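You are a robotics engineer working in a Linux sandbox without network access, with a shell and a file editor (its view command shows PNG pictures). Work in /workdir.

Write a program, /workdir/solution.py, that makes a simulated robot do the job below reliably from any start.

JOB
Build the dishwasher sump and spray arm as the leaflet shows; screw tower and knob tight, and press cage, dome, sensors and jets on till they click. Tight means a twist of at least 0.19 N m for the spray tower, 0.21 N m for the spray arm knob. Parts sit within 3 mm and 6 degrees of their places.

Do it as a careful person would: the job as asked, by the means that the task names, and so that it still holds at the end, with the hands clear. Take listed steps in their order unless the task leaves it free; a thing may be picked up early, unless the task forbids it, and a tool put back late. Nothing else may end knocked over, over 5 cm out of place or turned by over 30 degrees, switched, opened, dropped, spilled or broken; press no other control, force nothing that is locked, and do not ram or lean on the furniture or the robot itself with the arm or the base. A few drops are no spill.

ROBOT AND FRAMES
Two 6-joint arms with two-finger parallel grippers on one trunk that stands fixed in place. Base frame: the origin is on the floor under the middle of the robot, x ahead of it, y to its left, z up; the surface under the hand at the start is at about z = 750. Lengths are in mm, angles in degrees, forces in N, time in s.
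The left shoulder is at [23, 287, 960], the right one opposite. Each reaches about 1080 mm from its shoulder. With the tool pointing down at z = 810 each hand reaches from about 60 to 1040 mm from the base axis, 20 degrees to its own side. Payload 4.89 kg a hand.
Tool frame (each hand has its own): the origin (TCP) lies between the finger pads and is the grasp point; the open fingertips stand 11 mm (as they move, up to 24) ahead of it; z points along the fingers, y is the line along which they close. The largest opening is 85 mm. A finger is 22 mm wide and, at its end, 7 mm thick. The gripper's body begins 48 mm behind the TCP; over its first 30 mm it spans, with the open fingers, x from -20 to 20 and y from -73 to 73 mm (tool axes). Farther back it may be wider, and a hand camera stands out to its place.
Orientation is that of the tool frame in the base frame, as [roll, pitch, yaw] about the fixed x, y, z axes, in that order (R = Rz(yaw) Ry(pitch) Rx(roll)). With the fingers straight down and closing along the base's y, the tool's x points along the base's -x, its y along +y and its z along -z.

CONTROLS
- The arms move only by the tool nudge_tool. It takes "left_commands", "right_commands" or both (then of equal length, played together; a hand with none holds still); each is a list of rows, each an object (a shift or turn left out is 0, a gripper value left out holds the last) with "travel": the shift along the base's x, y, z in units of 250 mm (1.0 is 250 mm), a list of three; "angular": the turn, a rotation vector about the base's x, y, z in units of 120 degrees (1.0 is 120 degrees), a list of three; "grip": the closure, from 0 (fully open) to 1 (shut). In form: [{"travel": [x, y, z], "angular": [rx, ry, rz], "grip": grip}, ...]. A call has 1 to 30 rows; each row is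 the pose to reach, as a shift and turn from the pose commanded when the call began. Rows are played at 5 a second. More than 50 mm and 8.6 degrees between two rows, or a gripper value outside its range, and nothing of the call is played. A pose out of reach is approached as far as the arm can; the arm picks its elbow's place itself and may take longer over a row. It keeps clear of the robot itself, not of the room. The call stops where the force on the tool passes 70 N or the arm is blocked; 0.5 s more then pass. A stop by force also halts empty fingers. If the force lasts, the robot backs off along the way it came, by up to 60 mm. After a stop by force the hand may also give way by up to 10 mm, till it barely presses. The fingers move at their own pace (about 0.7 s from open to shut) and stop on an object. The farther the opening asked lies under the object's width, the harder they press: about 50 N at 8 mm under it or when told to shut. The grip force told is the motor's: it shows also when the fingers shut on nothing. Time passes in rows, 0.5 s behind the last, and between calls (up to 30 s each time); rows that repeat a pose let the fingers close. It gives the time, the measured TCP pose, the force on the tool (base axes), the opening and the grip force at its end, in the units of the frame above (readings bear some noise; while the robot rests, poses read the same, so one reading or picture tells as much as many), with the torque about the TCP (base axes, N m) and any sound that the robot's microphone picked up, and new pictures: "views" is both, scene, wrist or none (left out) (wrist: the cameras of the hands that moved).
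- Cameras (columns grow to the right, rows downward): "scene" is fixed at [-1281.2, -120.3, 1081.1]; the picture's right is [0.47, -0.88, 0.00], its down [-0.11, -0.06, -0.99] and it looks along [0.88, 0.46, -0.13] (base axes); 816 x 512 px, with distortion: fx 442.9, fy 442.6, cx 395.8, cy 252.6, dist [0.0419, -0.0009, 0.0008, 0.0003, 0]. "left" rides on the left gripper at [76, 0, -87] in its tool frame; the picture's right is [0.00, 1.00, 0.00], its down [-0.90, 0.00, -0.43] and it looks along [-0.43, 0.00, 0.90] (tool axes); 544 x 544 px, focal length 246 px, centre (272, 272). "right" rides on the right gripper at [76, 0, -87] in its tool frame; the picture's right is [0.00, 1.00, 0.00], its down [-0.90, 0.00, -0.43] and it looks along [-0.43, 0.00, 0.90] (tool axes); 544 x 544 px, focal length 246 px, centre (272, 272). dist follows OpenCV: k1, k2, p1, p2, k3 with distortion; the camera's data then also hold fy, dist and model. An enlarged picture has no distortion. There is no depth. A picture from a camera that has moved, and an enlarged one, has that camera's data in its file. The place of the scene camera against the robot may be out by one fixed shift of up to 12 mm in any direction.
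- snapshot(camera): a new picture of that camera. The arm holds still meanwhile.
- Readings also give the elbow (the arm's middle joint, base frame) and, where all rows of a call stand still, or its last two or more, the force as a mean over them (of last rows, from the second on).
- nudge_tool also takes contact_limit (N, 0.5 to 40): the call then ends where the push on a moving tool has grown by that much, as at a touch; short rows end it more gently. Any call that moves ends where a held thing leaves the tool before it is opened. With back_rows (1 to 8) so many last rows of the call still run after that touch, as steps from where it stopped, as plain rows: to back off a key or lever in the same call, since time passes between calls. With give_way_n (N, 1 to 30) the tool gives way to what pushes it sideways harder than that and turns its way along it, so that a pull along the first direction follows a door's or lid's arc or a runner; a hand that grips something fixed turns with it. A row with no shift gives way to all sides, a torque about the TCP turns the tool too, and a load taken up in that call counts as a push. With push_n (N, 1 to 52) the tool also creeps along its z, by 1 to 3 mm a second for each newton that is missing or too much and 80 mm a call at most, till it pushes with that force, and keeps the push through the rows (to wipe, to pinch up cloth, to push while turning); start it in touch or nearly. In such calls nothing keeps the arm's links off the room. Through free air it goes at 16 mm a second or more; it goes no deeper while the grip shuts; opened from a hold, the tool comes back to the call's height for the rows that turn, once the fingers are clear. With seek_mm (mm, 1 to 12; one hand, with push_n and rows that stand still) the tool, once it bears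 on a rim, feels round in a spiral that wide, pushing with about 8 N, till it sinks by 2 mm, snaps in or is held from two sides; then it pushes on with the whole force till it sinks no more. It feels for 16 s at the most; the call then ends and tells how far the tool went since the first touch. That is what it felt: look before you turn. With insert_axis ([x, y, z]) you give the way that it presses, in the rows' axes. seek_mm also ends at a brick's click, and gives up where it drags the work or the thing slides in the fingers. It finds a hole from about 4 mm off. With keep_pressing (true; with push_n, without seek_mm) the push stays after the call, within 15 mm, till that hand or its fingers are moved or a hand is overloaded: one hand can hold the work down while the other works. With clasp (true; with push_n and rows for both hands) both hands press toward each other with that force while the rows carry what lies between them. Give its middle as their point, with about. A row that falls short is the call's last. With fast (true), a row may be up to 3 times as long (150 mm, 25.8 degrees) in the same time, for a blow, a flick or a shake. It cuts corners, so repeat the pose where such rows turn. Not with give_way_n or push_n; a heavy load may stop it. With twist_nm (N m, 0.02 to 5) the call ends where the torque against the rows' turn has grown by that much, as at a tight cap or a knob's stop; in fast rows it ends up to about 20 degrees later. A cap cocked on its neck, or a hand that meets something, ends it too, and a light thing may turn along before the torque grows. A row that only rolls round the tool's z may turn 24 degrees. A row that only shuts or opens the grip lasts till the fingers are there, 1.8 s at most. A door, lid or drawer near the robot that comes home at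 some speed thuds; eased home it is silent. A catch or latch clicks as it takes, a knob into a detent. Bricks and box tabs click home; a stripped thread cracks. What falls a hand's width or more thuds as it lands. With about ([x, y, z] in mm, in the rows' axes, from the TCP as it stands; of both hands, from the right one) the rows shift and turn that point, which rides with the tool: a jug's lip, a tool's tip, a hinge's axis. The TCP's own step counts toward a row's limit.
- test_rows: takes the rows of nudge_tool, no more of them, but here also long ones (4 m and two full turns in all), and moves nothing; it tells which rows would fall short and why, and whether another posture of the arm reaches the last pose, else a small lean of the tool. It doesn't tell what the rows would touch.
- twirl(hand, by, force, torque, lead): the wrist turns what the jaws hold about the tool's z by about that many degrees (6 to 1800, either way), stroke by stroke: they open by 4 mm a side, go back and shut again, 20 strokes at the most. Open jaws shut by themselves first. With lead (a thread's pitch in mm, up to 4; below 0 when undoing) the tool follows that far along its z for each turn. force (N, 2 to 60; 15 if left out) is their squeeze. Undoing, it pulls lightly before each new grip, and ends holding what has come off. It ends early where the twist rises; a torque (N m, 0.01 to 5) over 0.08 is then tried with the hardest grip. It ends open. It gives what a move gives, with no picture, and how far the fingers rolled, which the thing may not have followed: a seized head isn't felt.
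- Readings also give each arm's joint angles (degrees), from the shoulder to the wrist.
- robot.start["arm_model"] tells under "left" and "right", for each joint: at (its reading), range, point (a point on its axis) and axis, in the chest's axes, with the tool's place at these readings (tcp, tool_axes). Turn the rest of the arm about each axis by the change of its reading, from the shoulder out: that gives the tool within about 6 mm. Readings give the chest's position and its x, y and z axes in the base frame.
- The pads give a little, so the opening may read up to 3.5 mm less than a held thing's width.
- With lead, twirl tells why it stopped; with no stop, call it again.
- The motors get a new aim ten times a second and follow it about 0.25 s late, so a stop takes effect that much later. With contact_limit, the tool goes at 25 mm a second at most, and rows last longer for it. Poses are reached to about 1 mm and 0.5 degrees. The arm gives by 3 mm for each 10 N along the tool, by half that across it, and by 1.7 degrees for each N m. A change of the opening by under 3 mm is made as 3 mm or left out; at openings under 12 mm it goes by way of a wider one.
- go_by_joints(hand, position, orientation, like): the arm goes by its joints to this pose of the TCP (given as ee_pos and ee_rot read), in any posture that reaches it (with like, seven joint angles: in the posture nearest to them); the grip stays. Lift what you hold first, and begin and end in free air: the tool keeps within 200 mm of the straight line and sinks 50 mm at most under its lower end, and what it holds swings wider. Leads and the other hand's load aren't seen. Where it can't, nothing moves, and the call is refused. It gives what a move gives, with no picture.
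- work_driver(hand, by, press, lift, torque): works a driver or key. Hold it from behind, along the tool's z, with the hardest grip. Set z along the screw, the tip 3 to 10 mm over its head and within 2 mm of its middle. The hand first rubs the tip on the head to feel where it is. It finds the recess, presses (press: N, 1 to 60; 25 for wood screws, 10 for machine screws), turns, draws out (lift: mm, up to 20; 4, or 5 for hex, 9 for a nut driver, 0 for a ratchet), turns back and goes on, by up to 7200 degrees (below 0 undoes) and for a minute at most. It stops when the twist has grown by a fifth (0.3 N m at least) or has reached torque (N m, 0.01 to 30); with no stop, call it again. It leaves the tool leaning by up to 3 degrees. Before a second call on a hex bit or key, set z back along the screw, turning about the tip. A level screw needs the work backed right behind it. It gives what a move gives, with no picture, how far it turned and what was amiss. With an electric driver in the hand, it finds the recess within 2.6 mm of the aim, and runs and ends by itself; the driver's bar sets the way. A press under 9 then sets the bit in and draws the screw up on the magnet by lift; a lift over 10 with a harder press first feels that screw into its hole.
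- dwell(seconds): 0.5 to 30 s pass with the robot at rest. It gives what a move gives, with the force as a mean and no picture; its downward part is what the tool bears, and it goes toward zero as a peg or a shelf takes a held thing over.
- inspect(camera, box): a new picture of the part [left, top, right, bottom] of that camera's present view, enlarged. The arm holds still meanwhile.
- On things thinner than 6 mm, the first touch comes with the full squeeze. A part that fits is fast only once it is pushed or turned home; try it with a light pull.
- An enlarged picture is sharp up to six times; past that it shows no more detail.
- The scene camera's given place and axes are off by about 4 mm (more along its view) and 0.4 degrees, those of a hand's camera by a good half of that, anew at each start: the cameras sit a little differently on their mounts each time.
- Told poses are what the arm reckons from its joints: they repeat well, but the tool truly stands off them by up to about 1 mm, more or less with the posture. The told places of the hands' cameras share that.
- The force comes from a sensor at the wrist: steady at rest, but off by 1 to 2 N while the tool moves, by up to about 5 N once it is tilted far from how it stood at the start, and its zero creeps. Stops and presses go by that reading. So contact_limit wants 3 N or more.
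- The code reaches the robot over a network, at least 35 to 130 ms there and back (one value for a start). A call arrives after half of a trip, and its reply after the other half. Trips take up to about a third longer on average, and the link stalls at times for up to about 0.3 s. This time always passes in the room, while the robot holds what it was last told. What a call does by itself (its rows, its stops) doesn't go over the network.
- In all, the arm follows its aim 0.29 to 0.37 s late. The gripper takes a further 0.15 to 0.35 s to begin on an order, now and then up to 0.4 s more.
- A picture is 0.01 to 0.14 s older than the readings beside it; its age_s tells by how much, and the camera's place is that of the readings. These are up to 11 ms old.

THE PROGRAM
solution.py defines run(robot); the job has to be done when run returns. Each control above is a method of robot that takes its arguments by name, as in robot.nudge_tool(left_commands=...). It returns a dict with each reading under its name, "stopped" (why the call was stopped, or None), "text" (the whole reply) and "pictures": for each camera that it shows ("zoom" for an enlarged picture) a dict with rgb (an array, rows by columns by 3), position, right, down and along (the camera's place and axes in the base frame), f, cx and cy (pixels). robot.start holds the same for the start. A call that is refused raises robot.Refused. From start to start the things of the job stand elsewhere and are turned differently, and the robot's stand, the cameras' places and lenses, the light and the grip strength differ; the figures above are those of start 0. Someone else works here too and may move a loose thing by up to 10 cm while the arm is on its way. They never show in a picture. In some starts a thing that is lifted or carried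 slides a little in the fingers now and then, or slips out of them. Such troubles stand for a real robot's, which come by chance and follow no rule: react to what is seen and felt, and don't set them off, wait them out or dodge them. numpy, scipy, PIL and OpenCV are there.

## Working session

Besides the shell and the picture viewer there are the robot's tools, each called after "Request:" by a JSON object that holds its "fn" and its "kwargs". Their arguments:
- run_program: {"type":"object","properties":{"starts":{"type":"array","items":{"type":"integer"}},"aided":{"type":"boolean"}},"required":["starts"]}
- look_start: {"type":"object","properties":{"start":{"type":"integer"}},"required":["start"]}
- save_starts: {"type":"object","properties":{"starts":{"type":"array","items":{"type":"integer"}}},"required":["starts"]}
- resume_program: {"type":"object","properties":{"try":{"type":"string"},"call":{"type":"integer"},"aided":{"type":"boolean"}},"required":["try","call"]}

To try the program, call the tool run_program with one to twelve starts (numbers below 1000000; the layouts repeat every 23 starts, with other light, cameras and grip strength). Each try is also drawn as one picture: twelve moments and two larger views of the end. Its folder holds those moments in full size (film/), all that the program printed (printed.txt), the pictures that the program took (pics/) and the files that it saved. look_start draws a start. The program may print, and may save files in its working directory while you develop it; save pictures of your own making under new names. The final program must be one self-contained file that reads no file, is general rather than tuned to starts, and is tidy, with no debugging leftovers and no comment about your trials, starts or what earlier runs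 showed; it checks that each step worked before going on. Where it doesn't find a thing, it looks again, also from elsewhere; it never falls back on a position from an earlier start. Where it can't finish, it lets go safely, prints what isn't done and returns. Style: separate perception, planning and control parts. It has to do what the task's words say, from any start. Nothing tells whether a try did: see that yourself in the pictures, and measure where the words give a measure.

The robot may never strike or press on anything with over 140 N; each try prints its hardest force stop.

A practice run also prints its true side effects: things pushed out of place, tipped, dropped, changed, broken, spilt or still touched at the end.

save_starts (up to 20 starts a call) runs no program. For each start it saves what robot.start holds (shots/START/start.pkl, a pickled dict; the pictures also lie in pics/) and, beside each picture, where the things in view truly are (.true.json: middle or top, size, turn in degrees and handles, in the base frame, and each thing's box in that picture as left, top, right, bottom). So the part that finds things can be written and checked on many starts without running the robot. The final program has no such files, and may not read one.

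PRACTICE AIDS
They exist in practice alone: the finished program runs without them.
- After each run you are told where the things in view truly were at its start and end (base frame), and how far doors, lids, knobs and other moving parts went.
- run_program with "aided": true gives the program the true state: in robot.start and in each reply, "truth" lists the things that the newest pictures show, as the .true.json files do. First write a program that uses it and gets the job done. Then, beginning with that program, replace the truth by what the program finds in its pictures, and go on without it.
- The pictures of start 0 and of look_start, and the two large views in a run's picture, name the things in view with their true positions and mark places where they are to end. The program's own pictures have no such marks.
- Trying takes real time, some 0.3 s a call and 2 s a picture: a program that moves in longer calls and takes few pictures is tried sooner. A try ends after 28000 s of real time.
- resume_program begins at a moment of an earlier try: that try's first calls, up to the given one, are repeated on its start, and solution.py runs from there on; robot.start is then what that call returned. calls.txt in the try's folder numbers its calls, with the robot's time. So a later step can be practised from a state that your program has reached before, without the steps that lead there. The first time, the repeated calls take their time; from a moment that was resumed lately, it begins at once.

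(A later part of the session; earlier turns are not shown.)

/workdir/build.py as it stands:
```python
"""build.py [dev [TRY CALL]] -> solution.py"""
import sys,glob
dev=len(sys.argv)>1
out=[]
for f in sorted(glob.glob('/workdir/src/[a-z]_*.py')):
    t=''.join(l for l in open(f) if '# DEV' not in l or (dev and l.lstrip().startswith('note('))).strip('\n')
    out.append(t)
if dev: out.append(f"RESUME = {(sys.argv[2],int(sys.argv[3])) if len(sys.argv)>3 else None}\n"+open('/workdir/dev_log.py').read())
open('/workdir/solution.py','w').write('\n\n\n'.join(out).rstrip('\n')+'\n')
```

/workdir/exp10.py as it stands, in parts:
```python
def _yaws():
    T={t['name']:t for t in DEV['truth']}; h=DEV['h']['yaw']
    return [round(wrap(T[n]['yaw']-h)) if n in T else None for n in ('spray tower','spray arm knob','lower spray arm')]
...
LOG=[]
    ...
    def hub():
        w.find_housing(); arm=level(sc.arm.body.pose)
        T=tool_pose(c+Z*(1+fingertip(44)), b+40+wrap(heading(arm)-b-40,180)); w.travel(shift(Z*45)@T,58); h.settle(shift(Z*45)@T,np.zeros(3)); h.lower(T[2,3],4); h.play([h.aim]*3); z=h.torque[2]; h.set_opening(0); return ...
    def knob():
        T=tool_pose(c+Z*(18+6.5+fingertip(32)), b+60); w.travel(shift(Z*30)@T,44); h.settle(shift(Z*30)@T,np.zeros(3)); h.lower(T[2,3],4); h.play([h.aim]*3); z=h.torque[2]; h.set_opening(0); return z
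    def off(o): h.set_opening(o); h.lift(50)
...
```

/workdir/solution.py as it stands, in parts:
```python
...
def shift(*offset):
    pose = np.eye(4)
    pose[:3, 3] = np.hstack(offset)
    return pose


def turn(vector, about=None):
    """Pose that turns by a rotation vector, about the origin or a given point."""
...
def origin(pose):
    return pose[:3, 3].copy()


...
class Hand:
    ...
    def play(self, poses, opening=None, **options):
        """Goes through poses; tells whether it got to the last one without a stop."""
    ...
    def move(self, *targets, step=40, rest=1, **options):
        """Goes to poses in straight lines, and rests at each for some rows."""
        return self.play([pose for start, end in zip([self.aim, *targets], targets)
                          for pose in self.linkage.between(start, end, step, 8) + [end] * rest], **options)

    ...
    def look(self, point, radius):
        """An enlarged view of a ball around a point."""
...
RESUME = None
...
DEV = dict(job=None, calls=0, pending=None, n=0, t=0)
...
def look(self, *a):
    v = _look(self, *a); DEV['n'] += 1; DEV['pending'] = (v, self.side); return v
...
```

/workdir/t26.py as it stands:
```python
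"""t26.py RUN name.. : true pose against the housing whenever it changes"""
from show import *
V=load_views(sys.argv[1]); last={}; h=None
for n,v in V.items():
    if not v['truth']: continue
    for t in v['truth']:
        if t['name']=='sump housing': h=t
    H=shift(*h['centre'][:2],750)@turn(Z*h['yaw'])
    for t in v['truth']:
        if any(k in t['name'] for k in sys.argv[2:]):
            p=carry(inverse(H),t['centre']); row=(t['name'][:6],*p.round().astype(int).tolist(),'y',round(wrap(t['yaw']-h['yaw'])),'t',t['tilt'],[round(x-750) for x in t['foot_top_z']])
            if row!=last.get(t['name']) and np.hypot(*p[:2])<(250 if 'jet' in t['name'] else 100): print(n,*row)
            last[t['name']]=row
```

View /workdir/tmp/o.png

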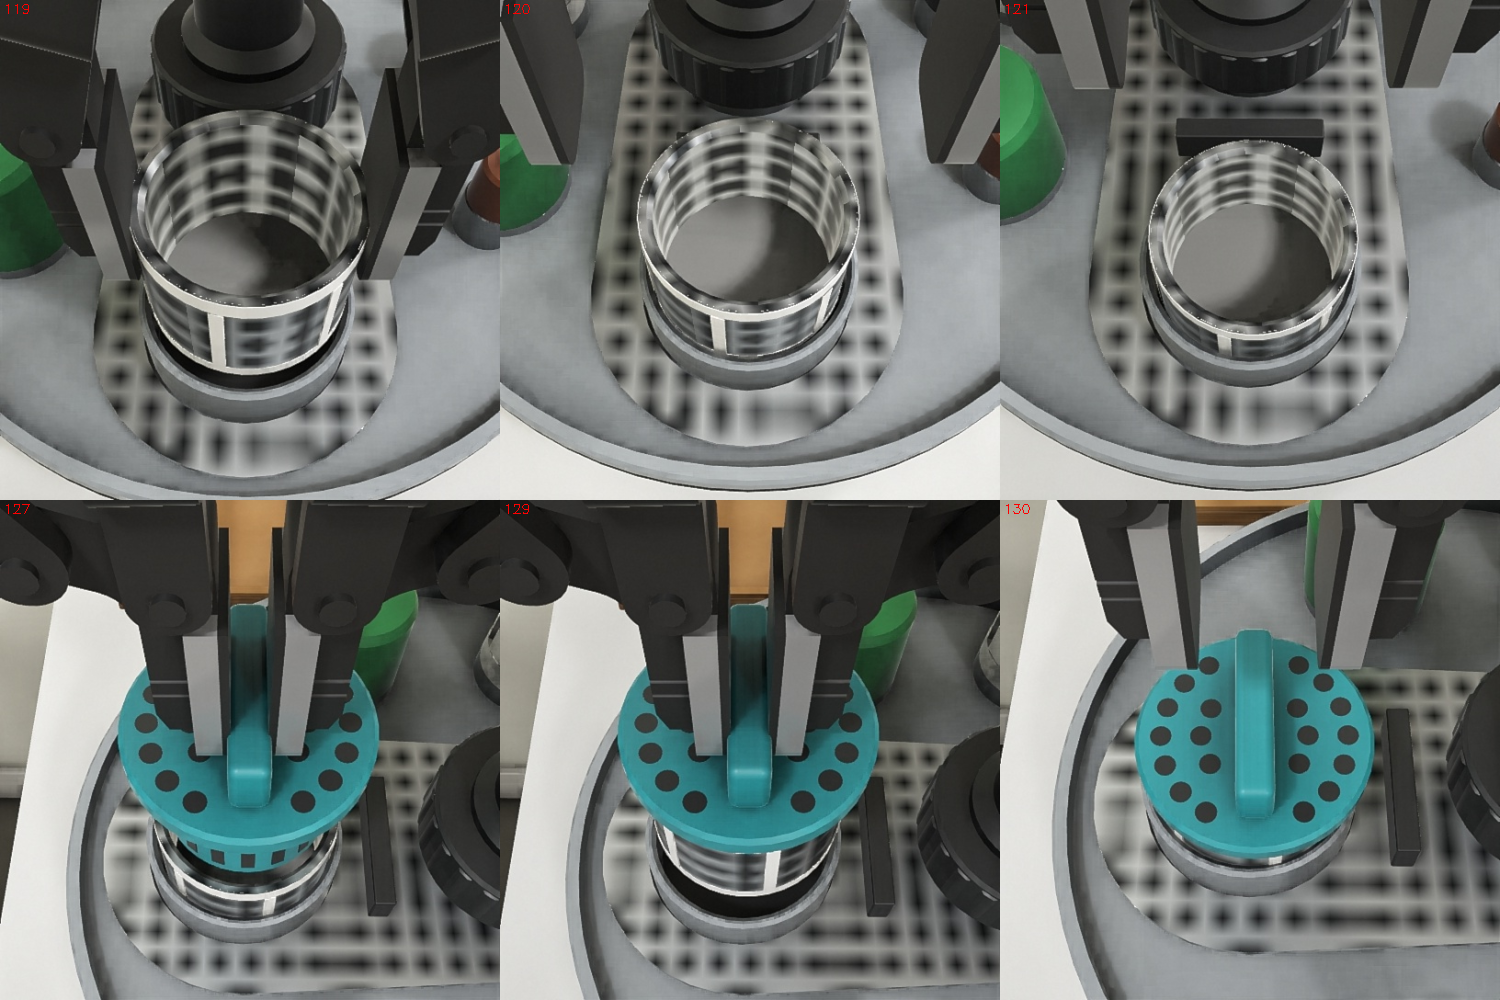

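```bash
cd /workdir; f() { sed -n "/== $2/,/== $3/p" runs/030_start$1/notes.txt | grep -v "housing 0\.[4-9]\|TRUE\|home in\|gripped" | cut -c1-${4:-105}; }; f 97 "orange" "blue" | head -48; echo; f 106 "divert" "tower" | grep -v "in hand"; python3 t26.py 030_start106 diverter | head -20
```

```text
== orange jet call 667 t 1243.9 cpu 117
  [672 p134] grip orange jet 6.79 (29 30.18 15.00 [ 6.6  0.  27.9])
  [680 p137] in hand 0.38 0.19 [ 0.9 -0.1 -0.8] [ 0.   1.5 -0. ]
  [682 p137] >> left hand out of reach, approached as far as the arm can: row 3 (row 3: joint 3 at its en
orange jet: the arm did not get to its goal; looking again
  [687 p138] arm 0.69 [-0.1 -0.1  0.5] [-0.6 -0.6 -0. ]
  [689 p139] in hand 0.57 0.10 [ 1.3 -0.1 -1.5] [ 0.   1.6 -0. ]
  [689 p139] arm 0.75 [-0.1 -1.2  0.3] [-0.4 -0.6 -0. ]
  [691 p140] in hand 0.59 0.10 [ 1.2 -0.1 -1.5] [ 0.   1.5 -0. ]
  [691 p140] arm 0.79 [-0.1 -1.2  0.4] [-0.3 -0.6 -0. ]
  [697 p140] inserted -2.54 0 [-0.3  0.6  2.7]
  [700 p141] arm 0.90 [-0.  -0.3  0.4] [-0.8 -0.5  0. ]
  [700 p141] seated 0.71 [-0. -0.  0.] 0.00
== orange jet call 700 t 1306.9 cpu 119
  [703 p142] grip orange jet 1.24 (29 -44.82 0.00 [-4.  -0.  25.8])
  [714 p145] in hand 0.33 0.12 [ 1.2 -0.  -1.5] [0.  0.3 0. ]
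  [718 p146] arm 0.55 [-0.1 -1.   0.5] [-0.8 -1.3 -0.1]
  [720 p147] in hand 0.51 0.12 [ 1.9 -0.1 -2.3] [-0.   0.5 -0. ]
  [720 p147] arm 0.66 [-0.1 -0.9  0.4] [-1.  -1.2 -0.1]
  [724 p147] inserted 7.57 0.29 [-0.4  0.4  2.3]
  [725 p147] pushed 7.57 0.29 [-0.5  0.1  2.8]
  [726 p147] >> the left tool went since the first touch: [0.3, 0.4, -0.1]
  [726 p147] sought 3.47 [-1.6 -1.1  9.6]
orange jet: it does not go into its place; looking again
  [732 p148] arm 0.54 [-0.1 -1.1  0.6] [-1.2 -1.7 -0.2]
  [734 p149] in hand 0.55 0.11 [ 2.  -0.1 -2.3] [-0.   0.6 -0. ]
  [734 p149] arm 0.69 [-0.1 -0.8  0.6] [-1.3 -1.6 -0.2]
  [736 p149] inserted 7.36 0.29 [-0.3 -0.9  2.8]
  [737 p149] pushed 3.76 0.29 [-0.5 -0.8  4.3]
  [738 p149] >> the left tool went since the first touch: [0.5, 0.7, -0.6]
  [738 p149] sought 2.86 [-0.7 -0.6  9.7]
orange jet: it does not go into its place; looking again
  [744 p150] arm 0.54 [-0.1 -1.1  0.5] [-1.3 -1.8 -0.3]
  [746 p151] in hand 0.52 0.11 [ 2.  -0.1 -2.3] [ 0.   0.6 -0. ]
  [746 p151] arm 0.69 [-0.1 -0.8  0.5] [-1.5 -1.7 -0.3]
  [749 p151] inserted 7.34 0.29 [0.2 0.2 2.9]
  [750 p151] pushed 3.34 0.29 [-0.4 -0.5  9.5]
  [753 p152] arm 0.68 [-0.2  0.4  0.4] [-1.2 -2.1 -0.3]
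  [753 p152] seated 0.73 [-0.1 -0.   0. ] 0.00
== blue jet call 753 t 1414.0 cpu 121

== diverter disc call 371 t 698.8 cpu 110
  [374 p102] grip diverter disc 1.72 (26 -43.13 0.00 [ 0.  -0.  33.6])
  [395 p107] inserted 0.90 0.27 [-0.8  1.   0.4]
  [398 p108] seated 0.75 [ 0.3 -0.3  0. ] -43.99
diverter disc: it sits askew; looking again
  [402 p109] grip diverter disc 0.77 (26 -58.13 0.00 [-0.  -0.  33.6])
  [420 p114] inserted 13.10 0 [ 0.9  1.8 -0.7]
  [421 p114] pushed 0.50 0 [2.5 3.  0.9]
  [424 p115] seated 0.78 [ 0.1 -0.1  0. ] 100.11
diverter disc: it sits askew; looking again
  [427 p116] grip diverter disc 1.14 (26 -28.13 0.00 [ 0.   0.  33.6])
  [449 p121] inserted -0.10 0 [-0.6  0.6  1.8]
  [452 p122] seated 0.72 [-0.3  0.1  0. ] -51.97
diverter disc: it sits askew; looking again
  [455 p123] grip diverter disc 0.82 (26 -43.13 0.00 [ 0.  -0.  33.6])
  [477 p128] inserted 0.70 0.07 [-0.2  0.5 -0.4]
  [480 p129] seated 0.74 [0.1 0.1 0. ] -1.88
== tower call 480 t 874.0 cpu 120
106 divert 2 23 109 y 0 t 1 [98, 119]
107 divert 0 22 80 y 0 t 0 [70, 91]
108 divert 1 21 61 y 0 t 0 [50, 71]
112 divert 0 22 61 y 1 t 0 [50, 71]
113 divert 1 21 110 y 45 t 1 [99, 121]
114 divert 0 22 81 y 45 t 1 [71, 92]
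115 divert 1 23 61 y 49 t 0 [50, 71]
119 divert 1 23 61 y 48 t 0 [50, 71]
120 divert 0 23 109 y -51 t 0 [99, 120]
121 divert -1 22 82 y -52 t 0 [71, 93]
122 divert -1 23 61 y -52 t 0 [50, 71]
127 divert 0 22 109 y 0 t 0 [99, 120]
128 divert 1 23 81 y 0 t 0 [71, 92]
129 divert 0 23 61 y -1 t 0 [50, 71]
136 divert 1 23 61 y -1 t 0 [50, 71]
```

```bash
cd /workdir; f() { sed -n "/== $2/,/== $3/p" runs/030_start$1/notes.txt | grep -v "housing 0\.[4-9]\|home in\|gripped\|in hand" | cut -c1-${4:-135}; }; f 111 "knob" "orange" | head -60; for s in 97 104 106; do grep "tighten\|turned" runs/030_start$s/notes.txt | cut -c1-170; done
```

```text
== knob call 568 t 998.8 cpu 99
  [570 p132] grip knob 0.00 (44 -45.02 0.00 [-0.  -0.  29.8])
  [585 p135] TRUE {'tower': -137, ' knob': 119, 'y arm': -160} -135.00
  [586 p135] TRUE {'tower': -137, ' knob': -137, 'y arm': -160} -135.00
  [589 p137] housing 0.39 [0.4 0.1 0. ] -135.27
  [595 p137] inserted 7.80 0 [-1.2 -1.3 -0.2]
  [596 p137] TRUE {'tower': -137, ' knob': 65, 'y arm': -160} -135.00
  [597 p137] TRUE {'tower': -137, ' knob': -77, 'y arm': -160} -135.00
  [597 p137] stroke 300.00 True 0.02 [-0.7 -0.6  2.6] -1.50
  [600 p138] seated 0.75 [-0.1 -0.5  0. ] 0.00
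  [607 p138] TRUE {'tower': -137, ' knob': 124, 'y arm': -160} -135.00
  [608 p138] TRUE {'tower': -137, ' knob': -19, 'y arm': -160} -135.00
  [608 p138] stroke 600.50 True 0.02 [-0.5  1.2  2. ] -1.57
  [618 p138] TRUE {'tower': -137, ' knob': -18, 'y arm': -160} -135.00
  [619 p138] TRUE {'tower': -137, ' knob': -175, 'y arm': -160} -135.00
  [620 p138] TRUE {'tower': -137, ' knob': 43, 'y arm': -160} -135.00
  [620 p138] stroke 900.50 True 0.00 [-0.4 -1.   2.4] -1.70
  [631 p138] TRUE {'tower': -137, ' knob': -115, 'y arm': -160} -135.00
  [632 p138] TRUE {'tower': -137, ' knob': 103, 'y arm': -160} -135.00
  [632 p138] stroke 1200.50 True 0.04 [-0.1 -1.6  2.5] -1.26
  [643 p138] TRUE {'tower': -137, ' knob': -55, 'y arm': -160} -135.00
  [644 p138] TRUE {'tower': -137, ' knob': -156, 'y arm': -160} -135.00
  [644 p138] stroke 1455.80 False -0.18 [-0.9 -0.4 -0.3] -1.86
  [648 p139] arm 0.63 [ 0.1  0.1 20.1] [ 0.2 -0.8 -0.1]
  [659 p139] TRUE {'tower': -137, ' knob': -157, 'y arm': -160} -135.00
  [660 p139] TRUE {'tower': -137, ' knob': -158, 'y arm': -161} -135.00
  [661 p139] TRUE {'tower': -137, ' knob': -159, 'y arm': -161} -135.00
  [664 p139] TRUE {'tower': -137, ' knob': -160, 'y arm': -162} -135.00
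  [667 p139] TRUE {'tower': -137, ' knob': -161, 'y arm': -163} -135.00
  [670 p139] TRUE {'tower': -137, ' knob': -162, 'y arm': -164} -135.00
  [672 p140] tighten [32. 32. 31. 30. 30. 30. 31. 32. 36. 30. 31. 36. 37.] [-2.  -1.3  5.9] 
== setting the spray arm straight call 675 t 1213.5 cpu 106
  [678 p141] arm 0.64 [ 0.1  0.1 16. ] [-0.  -0.9 -0.1]
  [690 p141] TRUE {'tower': -137, ' knob': -167, 'y arm': -169} -135.00
  [690 p141] turned -15.97 -14.50 [-1.7 -2.1  5.9] [11. -1. 60.]
  [691 p141] TRUE {'tower': -137, ' knob': -168, 'y arm': -170} -135.00
  [695 p142] arm 0.64 [ 0.   0.1 10.2] [ 0.2 -0.6 -0. ]
  [704 p142] TRUE {'tower': -137, ' knob': -169, 'y arm': -171} -135.00
  [704 p142] turned -10.17 -9.30 [ 1.  -1.5  5.1] [17. -1. 53.]
  [705 p142] TRUE {'tower': -137, ' knob': -169, 'y arm': -172} -135.00
  [709 p143] arm 0.63 [0.  0.1 8.4] [ 0.2 -0.7 -0.1]
  [719 p143] TRUE {'tower': -137, ' knob': -170, 'y arm': -173} -135.00
  [719 p143] turned -8.39 -7.70 [-1.8 -1.   5.1] [ 10. -11.  38.]
  [724 p144] arm 0.63 [-0.  -0.1  7.3] [-0.  -0.7 -0. ]
  [734 p144] TRUE {'tower': -137, ' knob': -171, 'y arm': -174} -135.00
  [734 p144] turned -7.33 -6.50 [ 1.  -0.8  7.5] [18. -5. 36.]
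  [739 p145] arm 0.64 [ 0.  -0.   6.4] [-0.1 -0.6 -0.1]
  [749 p145] TRUE {'tower': -137, ' knob': -172, 'y arm': -175} -135.00
  [749 p145] turned -6.38 -5.60 [-0.9 -1.   5.6] [10. -3. 37.]
setting the spray arm straight: the spray arm does not go where it is turned to; looking again
  [755 p146] arm 0.62 [-0.1  0.1  5.2] [ 0.2 -0.6 -0.1]
  [762 p146] TRUE {'tower': -137, ' knob': -173, 'y arm': -176} -135.00
  [762 p146] turned -5.23 -4.70 [-0.9 -1.6  7.3] [13. -3. 37.]
  [767 p147] arm 0.64 [-0.1 -0.   4.3] [ 0.1 -0.6 -0.1]
  [776 p147] turned -4.29 -3.20 [-1.8 -1.9  7.2] [ 7.  1. 46.]
  [777 p147] TRUE {'tower': -137, ' knob': -174, 'y arm': -177} -135.00
  [781 p148] arm 0.63 [-0.1  0.   3.4] [ 0.1 -0.6 -0.1]
  [791 p148] turned -3.42 -2.80 [-1.7 -1.7  7.1] [10. -2. 49.]
  [792 p148] TRUE {'tower': -137, ' knob': -174, 'y arm': -178} -135.00
  [796 p149] arm 0.63 [0.  0.  2.5] [ 0.1 -0.7 -0.1]
  [416 p89] tighten [28. 32. 34. 36. 35. 35. 66.] [ 0.3 -0.6  8.2] 
  [644 p131] tighten [18. 24. 30. 35. 40. 46.] [-0.1 -1.3  8.2] 
  [662 p132] turned -18.36 -17.90 [-1.1 -1.1  7.7] [ 3. 10. 15.]
  [419 p89] tighten [15. 17. 21. 23. 24. 28. 31. 32. 34. 34. 34. 60.] [-3.1 -0.3  8.6] 
  [619 p126] tighten [29. 38. 39. 49.] [-2.1 -0.5  8.5] 
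  [635 p127] turned -18.70 -18.20 [-1.9 -0.5  9. ] [-13.   2.  33.]
  [556 p137] tighten [16. 19. 21. 24. 25. 28. 32. 33. 35. 36. 36. 50.] [ 0.1 -0.2  8.1] 
  [813 p184] tighten [11. 15. 19. 27. 28. 34. 39. 40. 45.] [-1.3  0.1  6.6] 
  [831 p185] turned -16.92 -16.30 [-3.1  1.6  7.5] [-18.   4.  30.]
```

```bash
cd /workdir; ls runs/026_start2/*.pkl; cp runs/025_start2/state454.pkl runs/025_start2/state539.pkl; cat > exp11.py <<'E'
def note(*a):
    if a and a[0]=='>>' and 'heard' in a[1]: LOG.append(str(a))
def kz(): return [t_['centre'][2] for t_ in DEV['truth'] if t_['name']=='spray arm knob'][0]
def flips(h,steps,tag,z):
    out=[]; last=None
    for d in steps:
        h.play([turn(-Z*d,origin(h.aim))@h.aim]*2); t=h.torque[2]-z; h.look(origin(h.pose),160); y=_yaws()
        out.append(f'{t*100:.0f}:{y[1]}'+(f'/{y[2]}' if 'hub' in tag else '')+('' if kz()==last else f'[{kz():.0f}]')); last=kz()
        if abs(t)>1.6: break
    LOG.append(f'{tag} fz {h.force[2]:.0f} tower {y[0]} housing {DEV["h"]["yaw"]} '+' '.join(out))
def PLAN(h,hub,knob,off):
    z=knob(); flips(h,[-2]*12+[-8]*4+[-4]*16,'knob ccw',z); flips(h,[4]*16+[8]*3+[2]*22,'knob cw',z); off(44)
    if RESUME[1]==590:
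        z=hub(); h.move(shift(-Z*9)@h.aim); flips(h,[8]*22,'hub cw',z); h.move(shift(Z*9)@h.aim); off(58)
E
python3 build.py dev 026_start2 590; cat exp10.py exp11.py >> solution.py
```

```text
runs/026_start2/start.pkl
runs/026_start2/state513.pkl
runs/026_start2/state590.pkl
runs/026_start2/views.pkl
```

Request:
{"fn": "resume_program", "kwargs": {"try": "026_start2", "call": 590, "aided": true}}

```text
start 2: the program ran to its end; ended at 1228 s after 228 calls; force stops 0; side effects: none; picture: runs/031_start2/film.png
truly, at the start (base frame, mm): sump housing middle [600.0, 57.0, 784.0], turned -138.0 degrees; check ball middle [902.0, 283.0, 767.0], turned 74.0 degrees; overfill float middle [716.0, 272.0, 768.0], turned -75.0 degrees; sump screen middle [840.0, 187.0, 765.0], turned -45.0 degrees; diverter disc middle [320.0, -136.0, 769.0], turned -135.0 degrees; fine filter middle [481.0, -184.0, 775.0], turned -135.0 degrees; coarse filter middle [423.0, -242.0, 782.0], turned -135.0 degrees; arm bearing ring middle [457.0, -95.0, 762.0], turned -135.0 degrees; lower spray arm middle [722.0, -77.0, 761.0], turned -134.0 degrees; ball cage middle [768.0, 312.0, 770.0], turned -135.0 degrees; float dome middle [682.0, 226.0, 775.0], turned -135.0 degrees; turbidity sensor middle [430.0, -20.0, 773.0], turned -135.0 degrees; heat sensor middle [373.0, -76.0, 770.0], turned -135.0 degrees; spray tower middle [539.0, -126.0, 797.0], turned -135.0 degrees; spray arm knob middle [372.0, -191.0, 766.0], turned -20.0 degrees; blue spray jet middle [731.0, 348.0, 757.0], turned -56.0 degrees
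truly, at the end (base frame, mm): sump housing middle [611.0, 67.0, 784.0], turned -172.0 degrees; sump screen middle [608.0, 86.0, 793.0], turned -171.0 degrees; fine filter middle [604.0, 122.0, 803.0], turned -169.0 degrees; coarse filter middle [603.0, 122.0, 814.0], turned 11.0 degrees; arm bearing ring middle [614.0, 45.0, 847.0], turned 127.0 degrees; lower spray arm middle [614.0, 46.0, 861.0], turned -120.0 degrees; ball cage middle [683.0, 36.0, 806.0], turned -170.0 degrees; float dome middle [677.0, 98.0, 808.0], turned 159.0 degrees; turbidity sensor middle [549.0, 18.0, 804.0], turned -173.0 degrees; heat sensor middle [537.0, 77.0, 800.0], turned -172.0 degrees; spray tower middle [614.0, 45.0, 838.0], turned 57.0 degrees; spray arm knob middle [614.0, 45.0, 877.0], turned 49.0 degrees; blue spray jet middle [731.0, 348.0, 757.0], turned -56.0 degrees; blue spray jet middle [796.0, 273.0, 765.0], turned 1.0 degrees; orange spray jet middle [738.0, 207.0, 765.0], turned 61.0 degrees; orange spray jet middle [825.0, 334.0, 765.0], turned 131.0 degrees
knob ccw fz 2 tower -130 housing -138.0 -9:-30[877] -7:-28 -4:-26 -4:-24 -2:-22 -3:-20 -3:-18 -2:-16 -2:-14 -3:-12 0:-10 -3:-8 -2:0 -2:8 -3:16 -1:24 -2:28 -2:32 -2:36 -3:41 -3:45 -4:49 -3:53 -3:57 -3:61 -3:65 -3:69 -3:73[878] -2:77 -2:81 -3:84 -2:84
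knob cw fz 0 tower -130 housing -138.0 4:80[878] 3:77 4:73 4:68[877] 4:65 3:61 2:57 2:53 2:49 2:45 3:41 3:37 4:33 4:29 2:26 3:21 1:14 3:5 3:-2 3:-4 3:-6 3:-8 2:-10 3:-12 4:-14 3:-16 3:-18 4:-20 4:-22 3:-24 4:-26 8:-28 9:-30 11:-31 13:-33 20:-35 19:-37 23:-39 31:-41 36:-42 40:-44
hub cw fz 12 tower -131 housing -172.0 25:-51/170[877] 26:-55/165 29:-59/161 33:-66/154 44:-74/147 46:-81/139 54:-89/131 64:-97/123 68:-104/116 76:-112/108 77:-120/100 89:-127/93[876] 106:-134/86 143:-138/80 141:-138/76 139:-138/72 132:-139/67 104:-138/65 91:-138/63 129:-138/60 104:-139/57 127:-139/53
Not done: orange jet, orange jet, blue jet, blue jet.
calls 818 t 1227.9 cpu 7
```

```bash
cd /workdir; python3 build.py dev 025_start2 539; cat exp10.py exp11.py >> solution.py
```

```text
(no output)
```

Request:
{"fn": "resume_program", "kwargs": {"try": "025_start2", "call": 539, "aided": true}}

```text
start 2: the program ran to its end; ended at 1080 s after 163 calls; force stops 0; side effects: none; picture: runs/032_start2/film.png
truly, at the start (base frame, mm): sump housing middle [600.0, 57.0, 784.0], turned -138.0 degrees; check ball middle [902.0, 283.0, 767.0], turned 74.0 degrees; overfill float middle [716.0, 272.0, 768.0], turned -75.0 degrees; sump screen middle [840.0, 187.0, 765.0], turned -45.0 degrees; diverter disc middle [320.0, -136.0, 769.0], turned -135.0 degrees; fine filter middle [481.0, -184.0, 775.0], turned -135.0 degrees; coarse filter middle [423.0, -242.0, 782.0], turned -135.0 degrees; arm bearing ring middle [457.0, -95.0, 762.0], turned -135.0 degrees; lower spray arm middle [722.0, -77.0, 761.0], turned -134.0 degrees; ball cage middle [768.0, 312.0, 770.0], turned -135.0 degrees; float dome middle [682.0, 226.0, 775.0], turned -135.0 degrees; turbidity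 sensor middle [430.0, -20.0, 773.0], turned -135.0 degrees; heat sensor middle [373.0, -76.0, 770.0], turned -135.0 degrees; spray tower middle [539.0, -126.0, 797.0], turned -135.0 degrees; spray arm knob middle [372.0, -191.0, 766.0], turned -20.0 degrees; blue spray jet middle [731.0, 348.0, 757.0], turned -56.0 degrees
truly, at the end (base frame, mm): sump housing middle [600.0, 57.0, 784.0], turned -138.0 degrees; check ball middle [678.0, 71.0, 803.0], turned 78.0 degrees; overfill float middle [637.0, 120.0, 807.0], turned -76.0 degrees; sump screen middle [588.0, 70.0, 793.0], turned -137.0 degrees; fine filter middle [563.0, 98.0, 803.0], turned -135.0 degrees; coarse filter middle [563.0, 98.0, 814.0], turned 42.0 degrees; arm bearing ring middle [457.0, -95.0, 762.0], turned -135.0 degrees; lower spray arm middle [722.0, -77.0, 761.0], turned -134.0 degrees; ball cage middle [677.0, 73.0, 806.0], turned -135.0 degrees; float dome middle [637.0, 120.0, 808.0], turned -166.0 degrees; turbidity sensor middle [576.0, -19.0, 804.0], turned -138.0 degrees; heat sensor middle [533.0, 23.0, 800.0], turned -137.0 degrees; spray tower middle [615.0, 40.0, 838.0], turned 92.0 degrees; spray arm knob middle [615.0, 40.0, 877.0], turned -171.0 degrees; blue spray jet middle [731.0, 348.0, 757.0], turned -56.0 degrees; blue spray jet middle [796.0, 273.0, 765.0], turned 1.0 degrees
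knob ccw fz 0 tower -130 housing -138.0 -21:-20[877] -20:-18 -17:-16 -12:-14 -13:-12 -8:-10 -8:-8 -5:-6 -4:-4 -3:-2 -4:0 -4:2 -5:10 -5:18 -4:26 -3:34 -3:38 -5:42 -4:46 -4:50 -3:54 -4:58 -5:62 -5:65 -5:70 -4:74[878] -3:78 -4:81 -4:85 -5:89 -4:93 -2:93
knob cw fz 0 tower -130 housing -138.0 2:89[878] 0:85 2:81 1:77 2:73 1:69[877] 1:65 2:61 1:57 3:53 2:49 1:45 2:41 1:37 2:33 -1:29 0:21 0:13 1:5 1:3 0:1 2:-2 0:-4 4:-6 6:-8 9:-10 10:-12 11:-14 12:-16 16:-18 19:-19 21:-21 23:-23 26:-25 25:-27 23:-29 26:-31 24:-33 53:-33 50:-33 51:-33
Not done: bearing ring, spray arm, orange jet, orange jet, blue jet, blue jet.
calls 702 t 1080.0 cpu 3
```

```bash
cd /workdir; for s in 97 104 106 111; do echo "-- $s"; grep "stroke\|inserted" runs/030_start$s/notes.txt | grep -B1 "stroke" | grep -v "^--" | sed 's/.*p[0-9]*\] //' | awk '{printf "%s | ", $0} END {print ""}' | sed 's/stroke //g; s/True//g; s/  */ /g'; sed -n '/== knob/,/== orange/p' runs/030_start$s/notes.txt | grep TRUE | sed "s/.*knob': //; s/, 'y arm': /\//; s/}.*//" | head -24 | tr '\n' ' '; echo; done
```

```text
-- 97
inserted 7.90 0 [ 2.2 1.8 -3.4] | 300.40 0.03 [ 1. -3.1 -1.8] -2.00 | 600.30 0.08 [0.5 0.3 3.1] -2.58 | 900.40 0.02 [4.1 2. 1.5] -2.46 | 1078.40 False -0.14 [0.5 0.5 0.6] -1.74 | inserted 8.20 0 [1. 0.3 1. ] | 300.10 0.03 [1.3 0. 3.2] -2.00 | 600.10 -0.01 [ 0.4 -0.8 3.6] -2.04 | 900.40 0.07 [0.4 0. 3.4] -1.74 | 1200.20 0.04 [ 1.2 -0.9 3.3] -1.97 | 1466.80 False -0.14 [1. 0.5 0.1] -2.64 | 
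-74/-159 29/-159 -129/-159 89/-159 88/-159 -69/-159 149/-159 -9/-159 -151/-159 -152/-159 -151/-159 51/-159 -91/-159 111/-159 10/-159 8/-159 6/-160 4/-160 3/-161 1/-161 -1/-161 -1/-162 -19/-179 -19/-180 
-- 104
inserted 7.40 0 [-0.6 0.5 0.6] | 300.20 0.04 [-1. 0.1 3.1] -2.00 | 600.40 0.07 [-0.3 -0.1 3.5] -2.45 | 900.70 0.03 [-1.6 2.9 2.6] -2.19 | 1058.00 False -0.12 [-1.2 1.2 0.4] -1.33 | inserted 8.10 0 [0.4 1.2 0.5] | 300.50 0.03 [-0.4 1.4 3.3] -1.60 | 600.90 0.00 [-2.2 3.9 3.2] -1.80 | 900.30 0.04 [-3.4 -1.8 3.1] -1.86 | 1200.00 0.03 [-2.1 3. 3.2] -2.06 | 1465.90 False -0.10 [-0.9 1.3 0.5] -2.40 | 
119/-159 -138/-159 -137/-159 -137/-159 64/-159 -78/-159 123/-159 -19/-159 -20/-159 -173/-159 45/-159 -112/-159 106/-159 106/-159 -52/-159 -160/-159 -160/-159 -161/-160 -163/-160 -165/-161 -167/-161 175/-179 174/-180 
-- 106
inserted 7.30 0 [0.1 1.1 0.3] | 300.10 0.07 [0.7 1.1 2.8] -1.90 | 599.90 0.06 [0. 1.9 2.4] -2.49 | 899.70 0.08 [0.2 1.4 2.9] -2.28 | 1057.60 False 0.01 [1.1 1.5 0.2] -0.78 | inserted 8.30 0 [ 0.4 0.8 -0.2] | 300.30 0.03 [1. 1.3 1.7] -2.00 | 600.50 0.03 [-0.4 1.6 2.6] -2.34 | 901.10 0.06 [1. 1. 2.] -2.25 | 1201.00 0.02 [-0.6 1.3 2.1] -2.29 | 1462.10 False -0.11 [ 1.2 0.9 -0.9] -2.06 | 
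30/-160 134/-160 -24/-160 -166/-160 36/-160 -105/-160 97/-160 -46/-160 157/-160 15/-160 14/-160 -143/-160 118/-160 119/-160 118/-160 114/-160 113/-160 111/-160 109/-161 107/-162 106/-162 105/-162 104/-163 103/-163 
-- 111
inserted 7.50 0 [-0.3 -0.1 0.5] | 299.70 0.00 [-0.6 0.1 2.5] -2.30 | 599.80 0.05 [-0.4 -0.4 2.9] -2.02 | 899.90 0.01 [-0.6 0.2 2.7] -2.03 | 1071.20 False -0.32 [-0.3 0.5 0.6] -1.34 | inserted 7.80 0 [-1.2 -1.3 -0.2] | 300.00 0.02 [-0.7 -0.6 2.6] -1.50 | 600.50 0.02 [-0.5 1.2 2. ] -1.57 | 900.50 0.00 [-0.4 -1. 2.4] -1.70 | 1200.50 0.04 [-0.1 -1.6 2.5] -1.26 | 1455.80 False -0.18 [-0.9 -0.4 -0.3] -1.86 | 
119/-160 -137/-160 65/-160 -77/-160 124/-160 -19/-160 -18/-160 -175/-160 43/-160 -115/-160 103/-160 -55/-160 -156/-160 -157/-160 -158/-161 -159/-161 -160/-162 -161/-163 -162/-164 -167/-169 -168/-170 -169/-171 -169/-172 -170/-173 
```

```bash
cd /workdir && wc -l src/*.py && ls runs | tail -20
```

```text
   296 src/a_geometry.py
   180 src/b_models.py
   422 src/c_perception.py
   200 src/d_scene.py
   338 src/e_planning.py
   469 src/f_control.py
   245 src/g_job.py
  2150 total
019_start113
019_start114
020_start2
021_start2
022_start2
023_start2
024_start2
025_start2
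026_start2
027_start2
028_start2
029_start2
030_start103
030_start104
030_start106
030_start111
030_start95
030_start97
031_start2
032_start2
```

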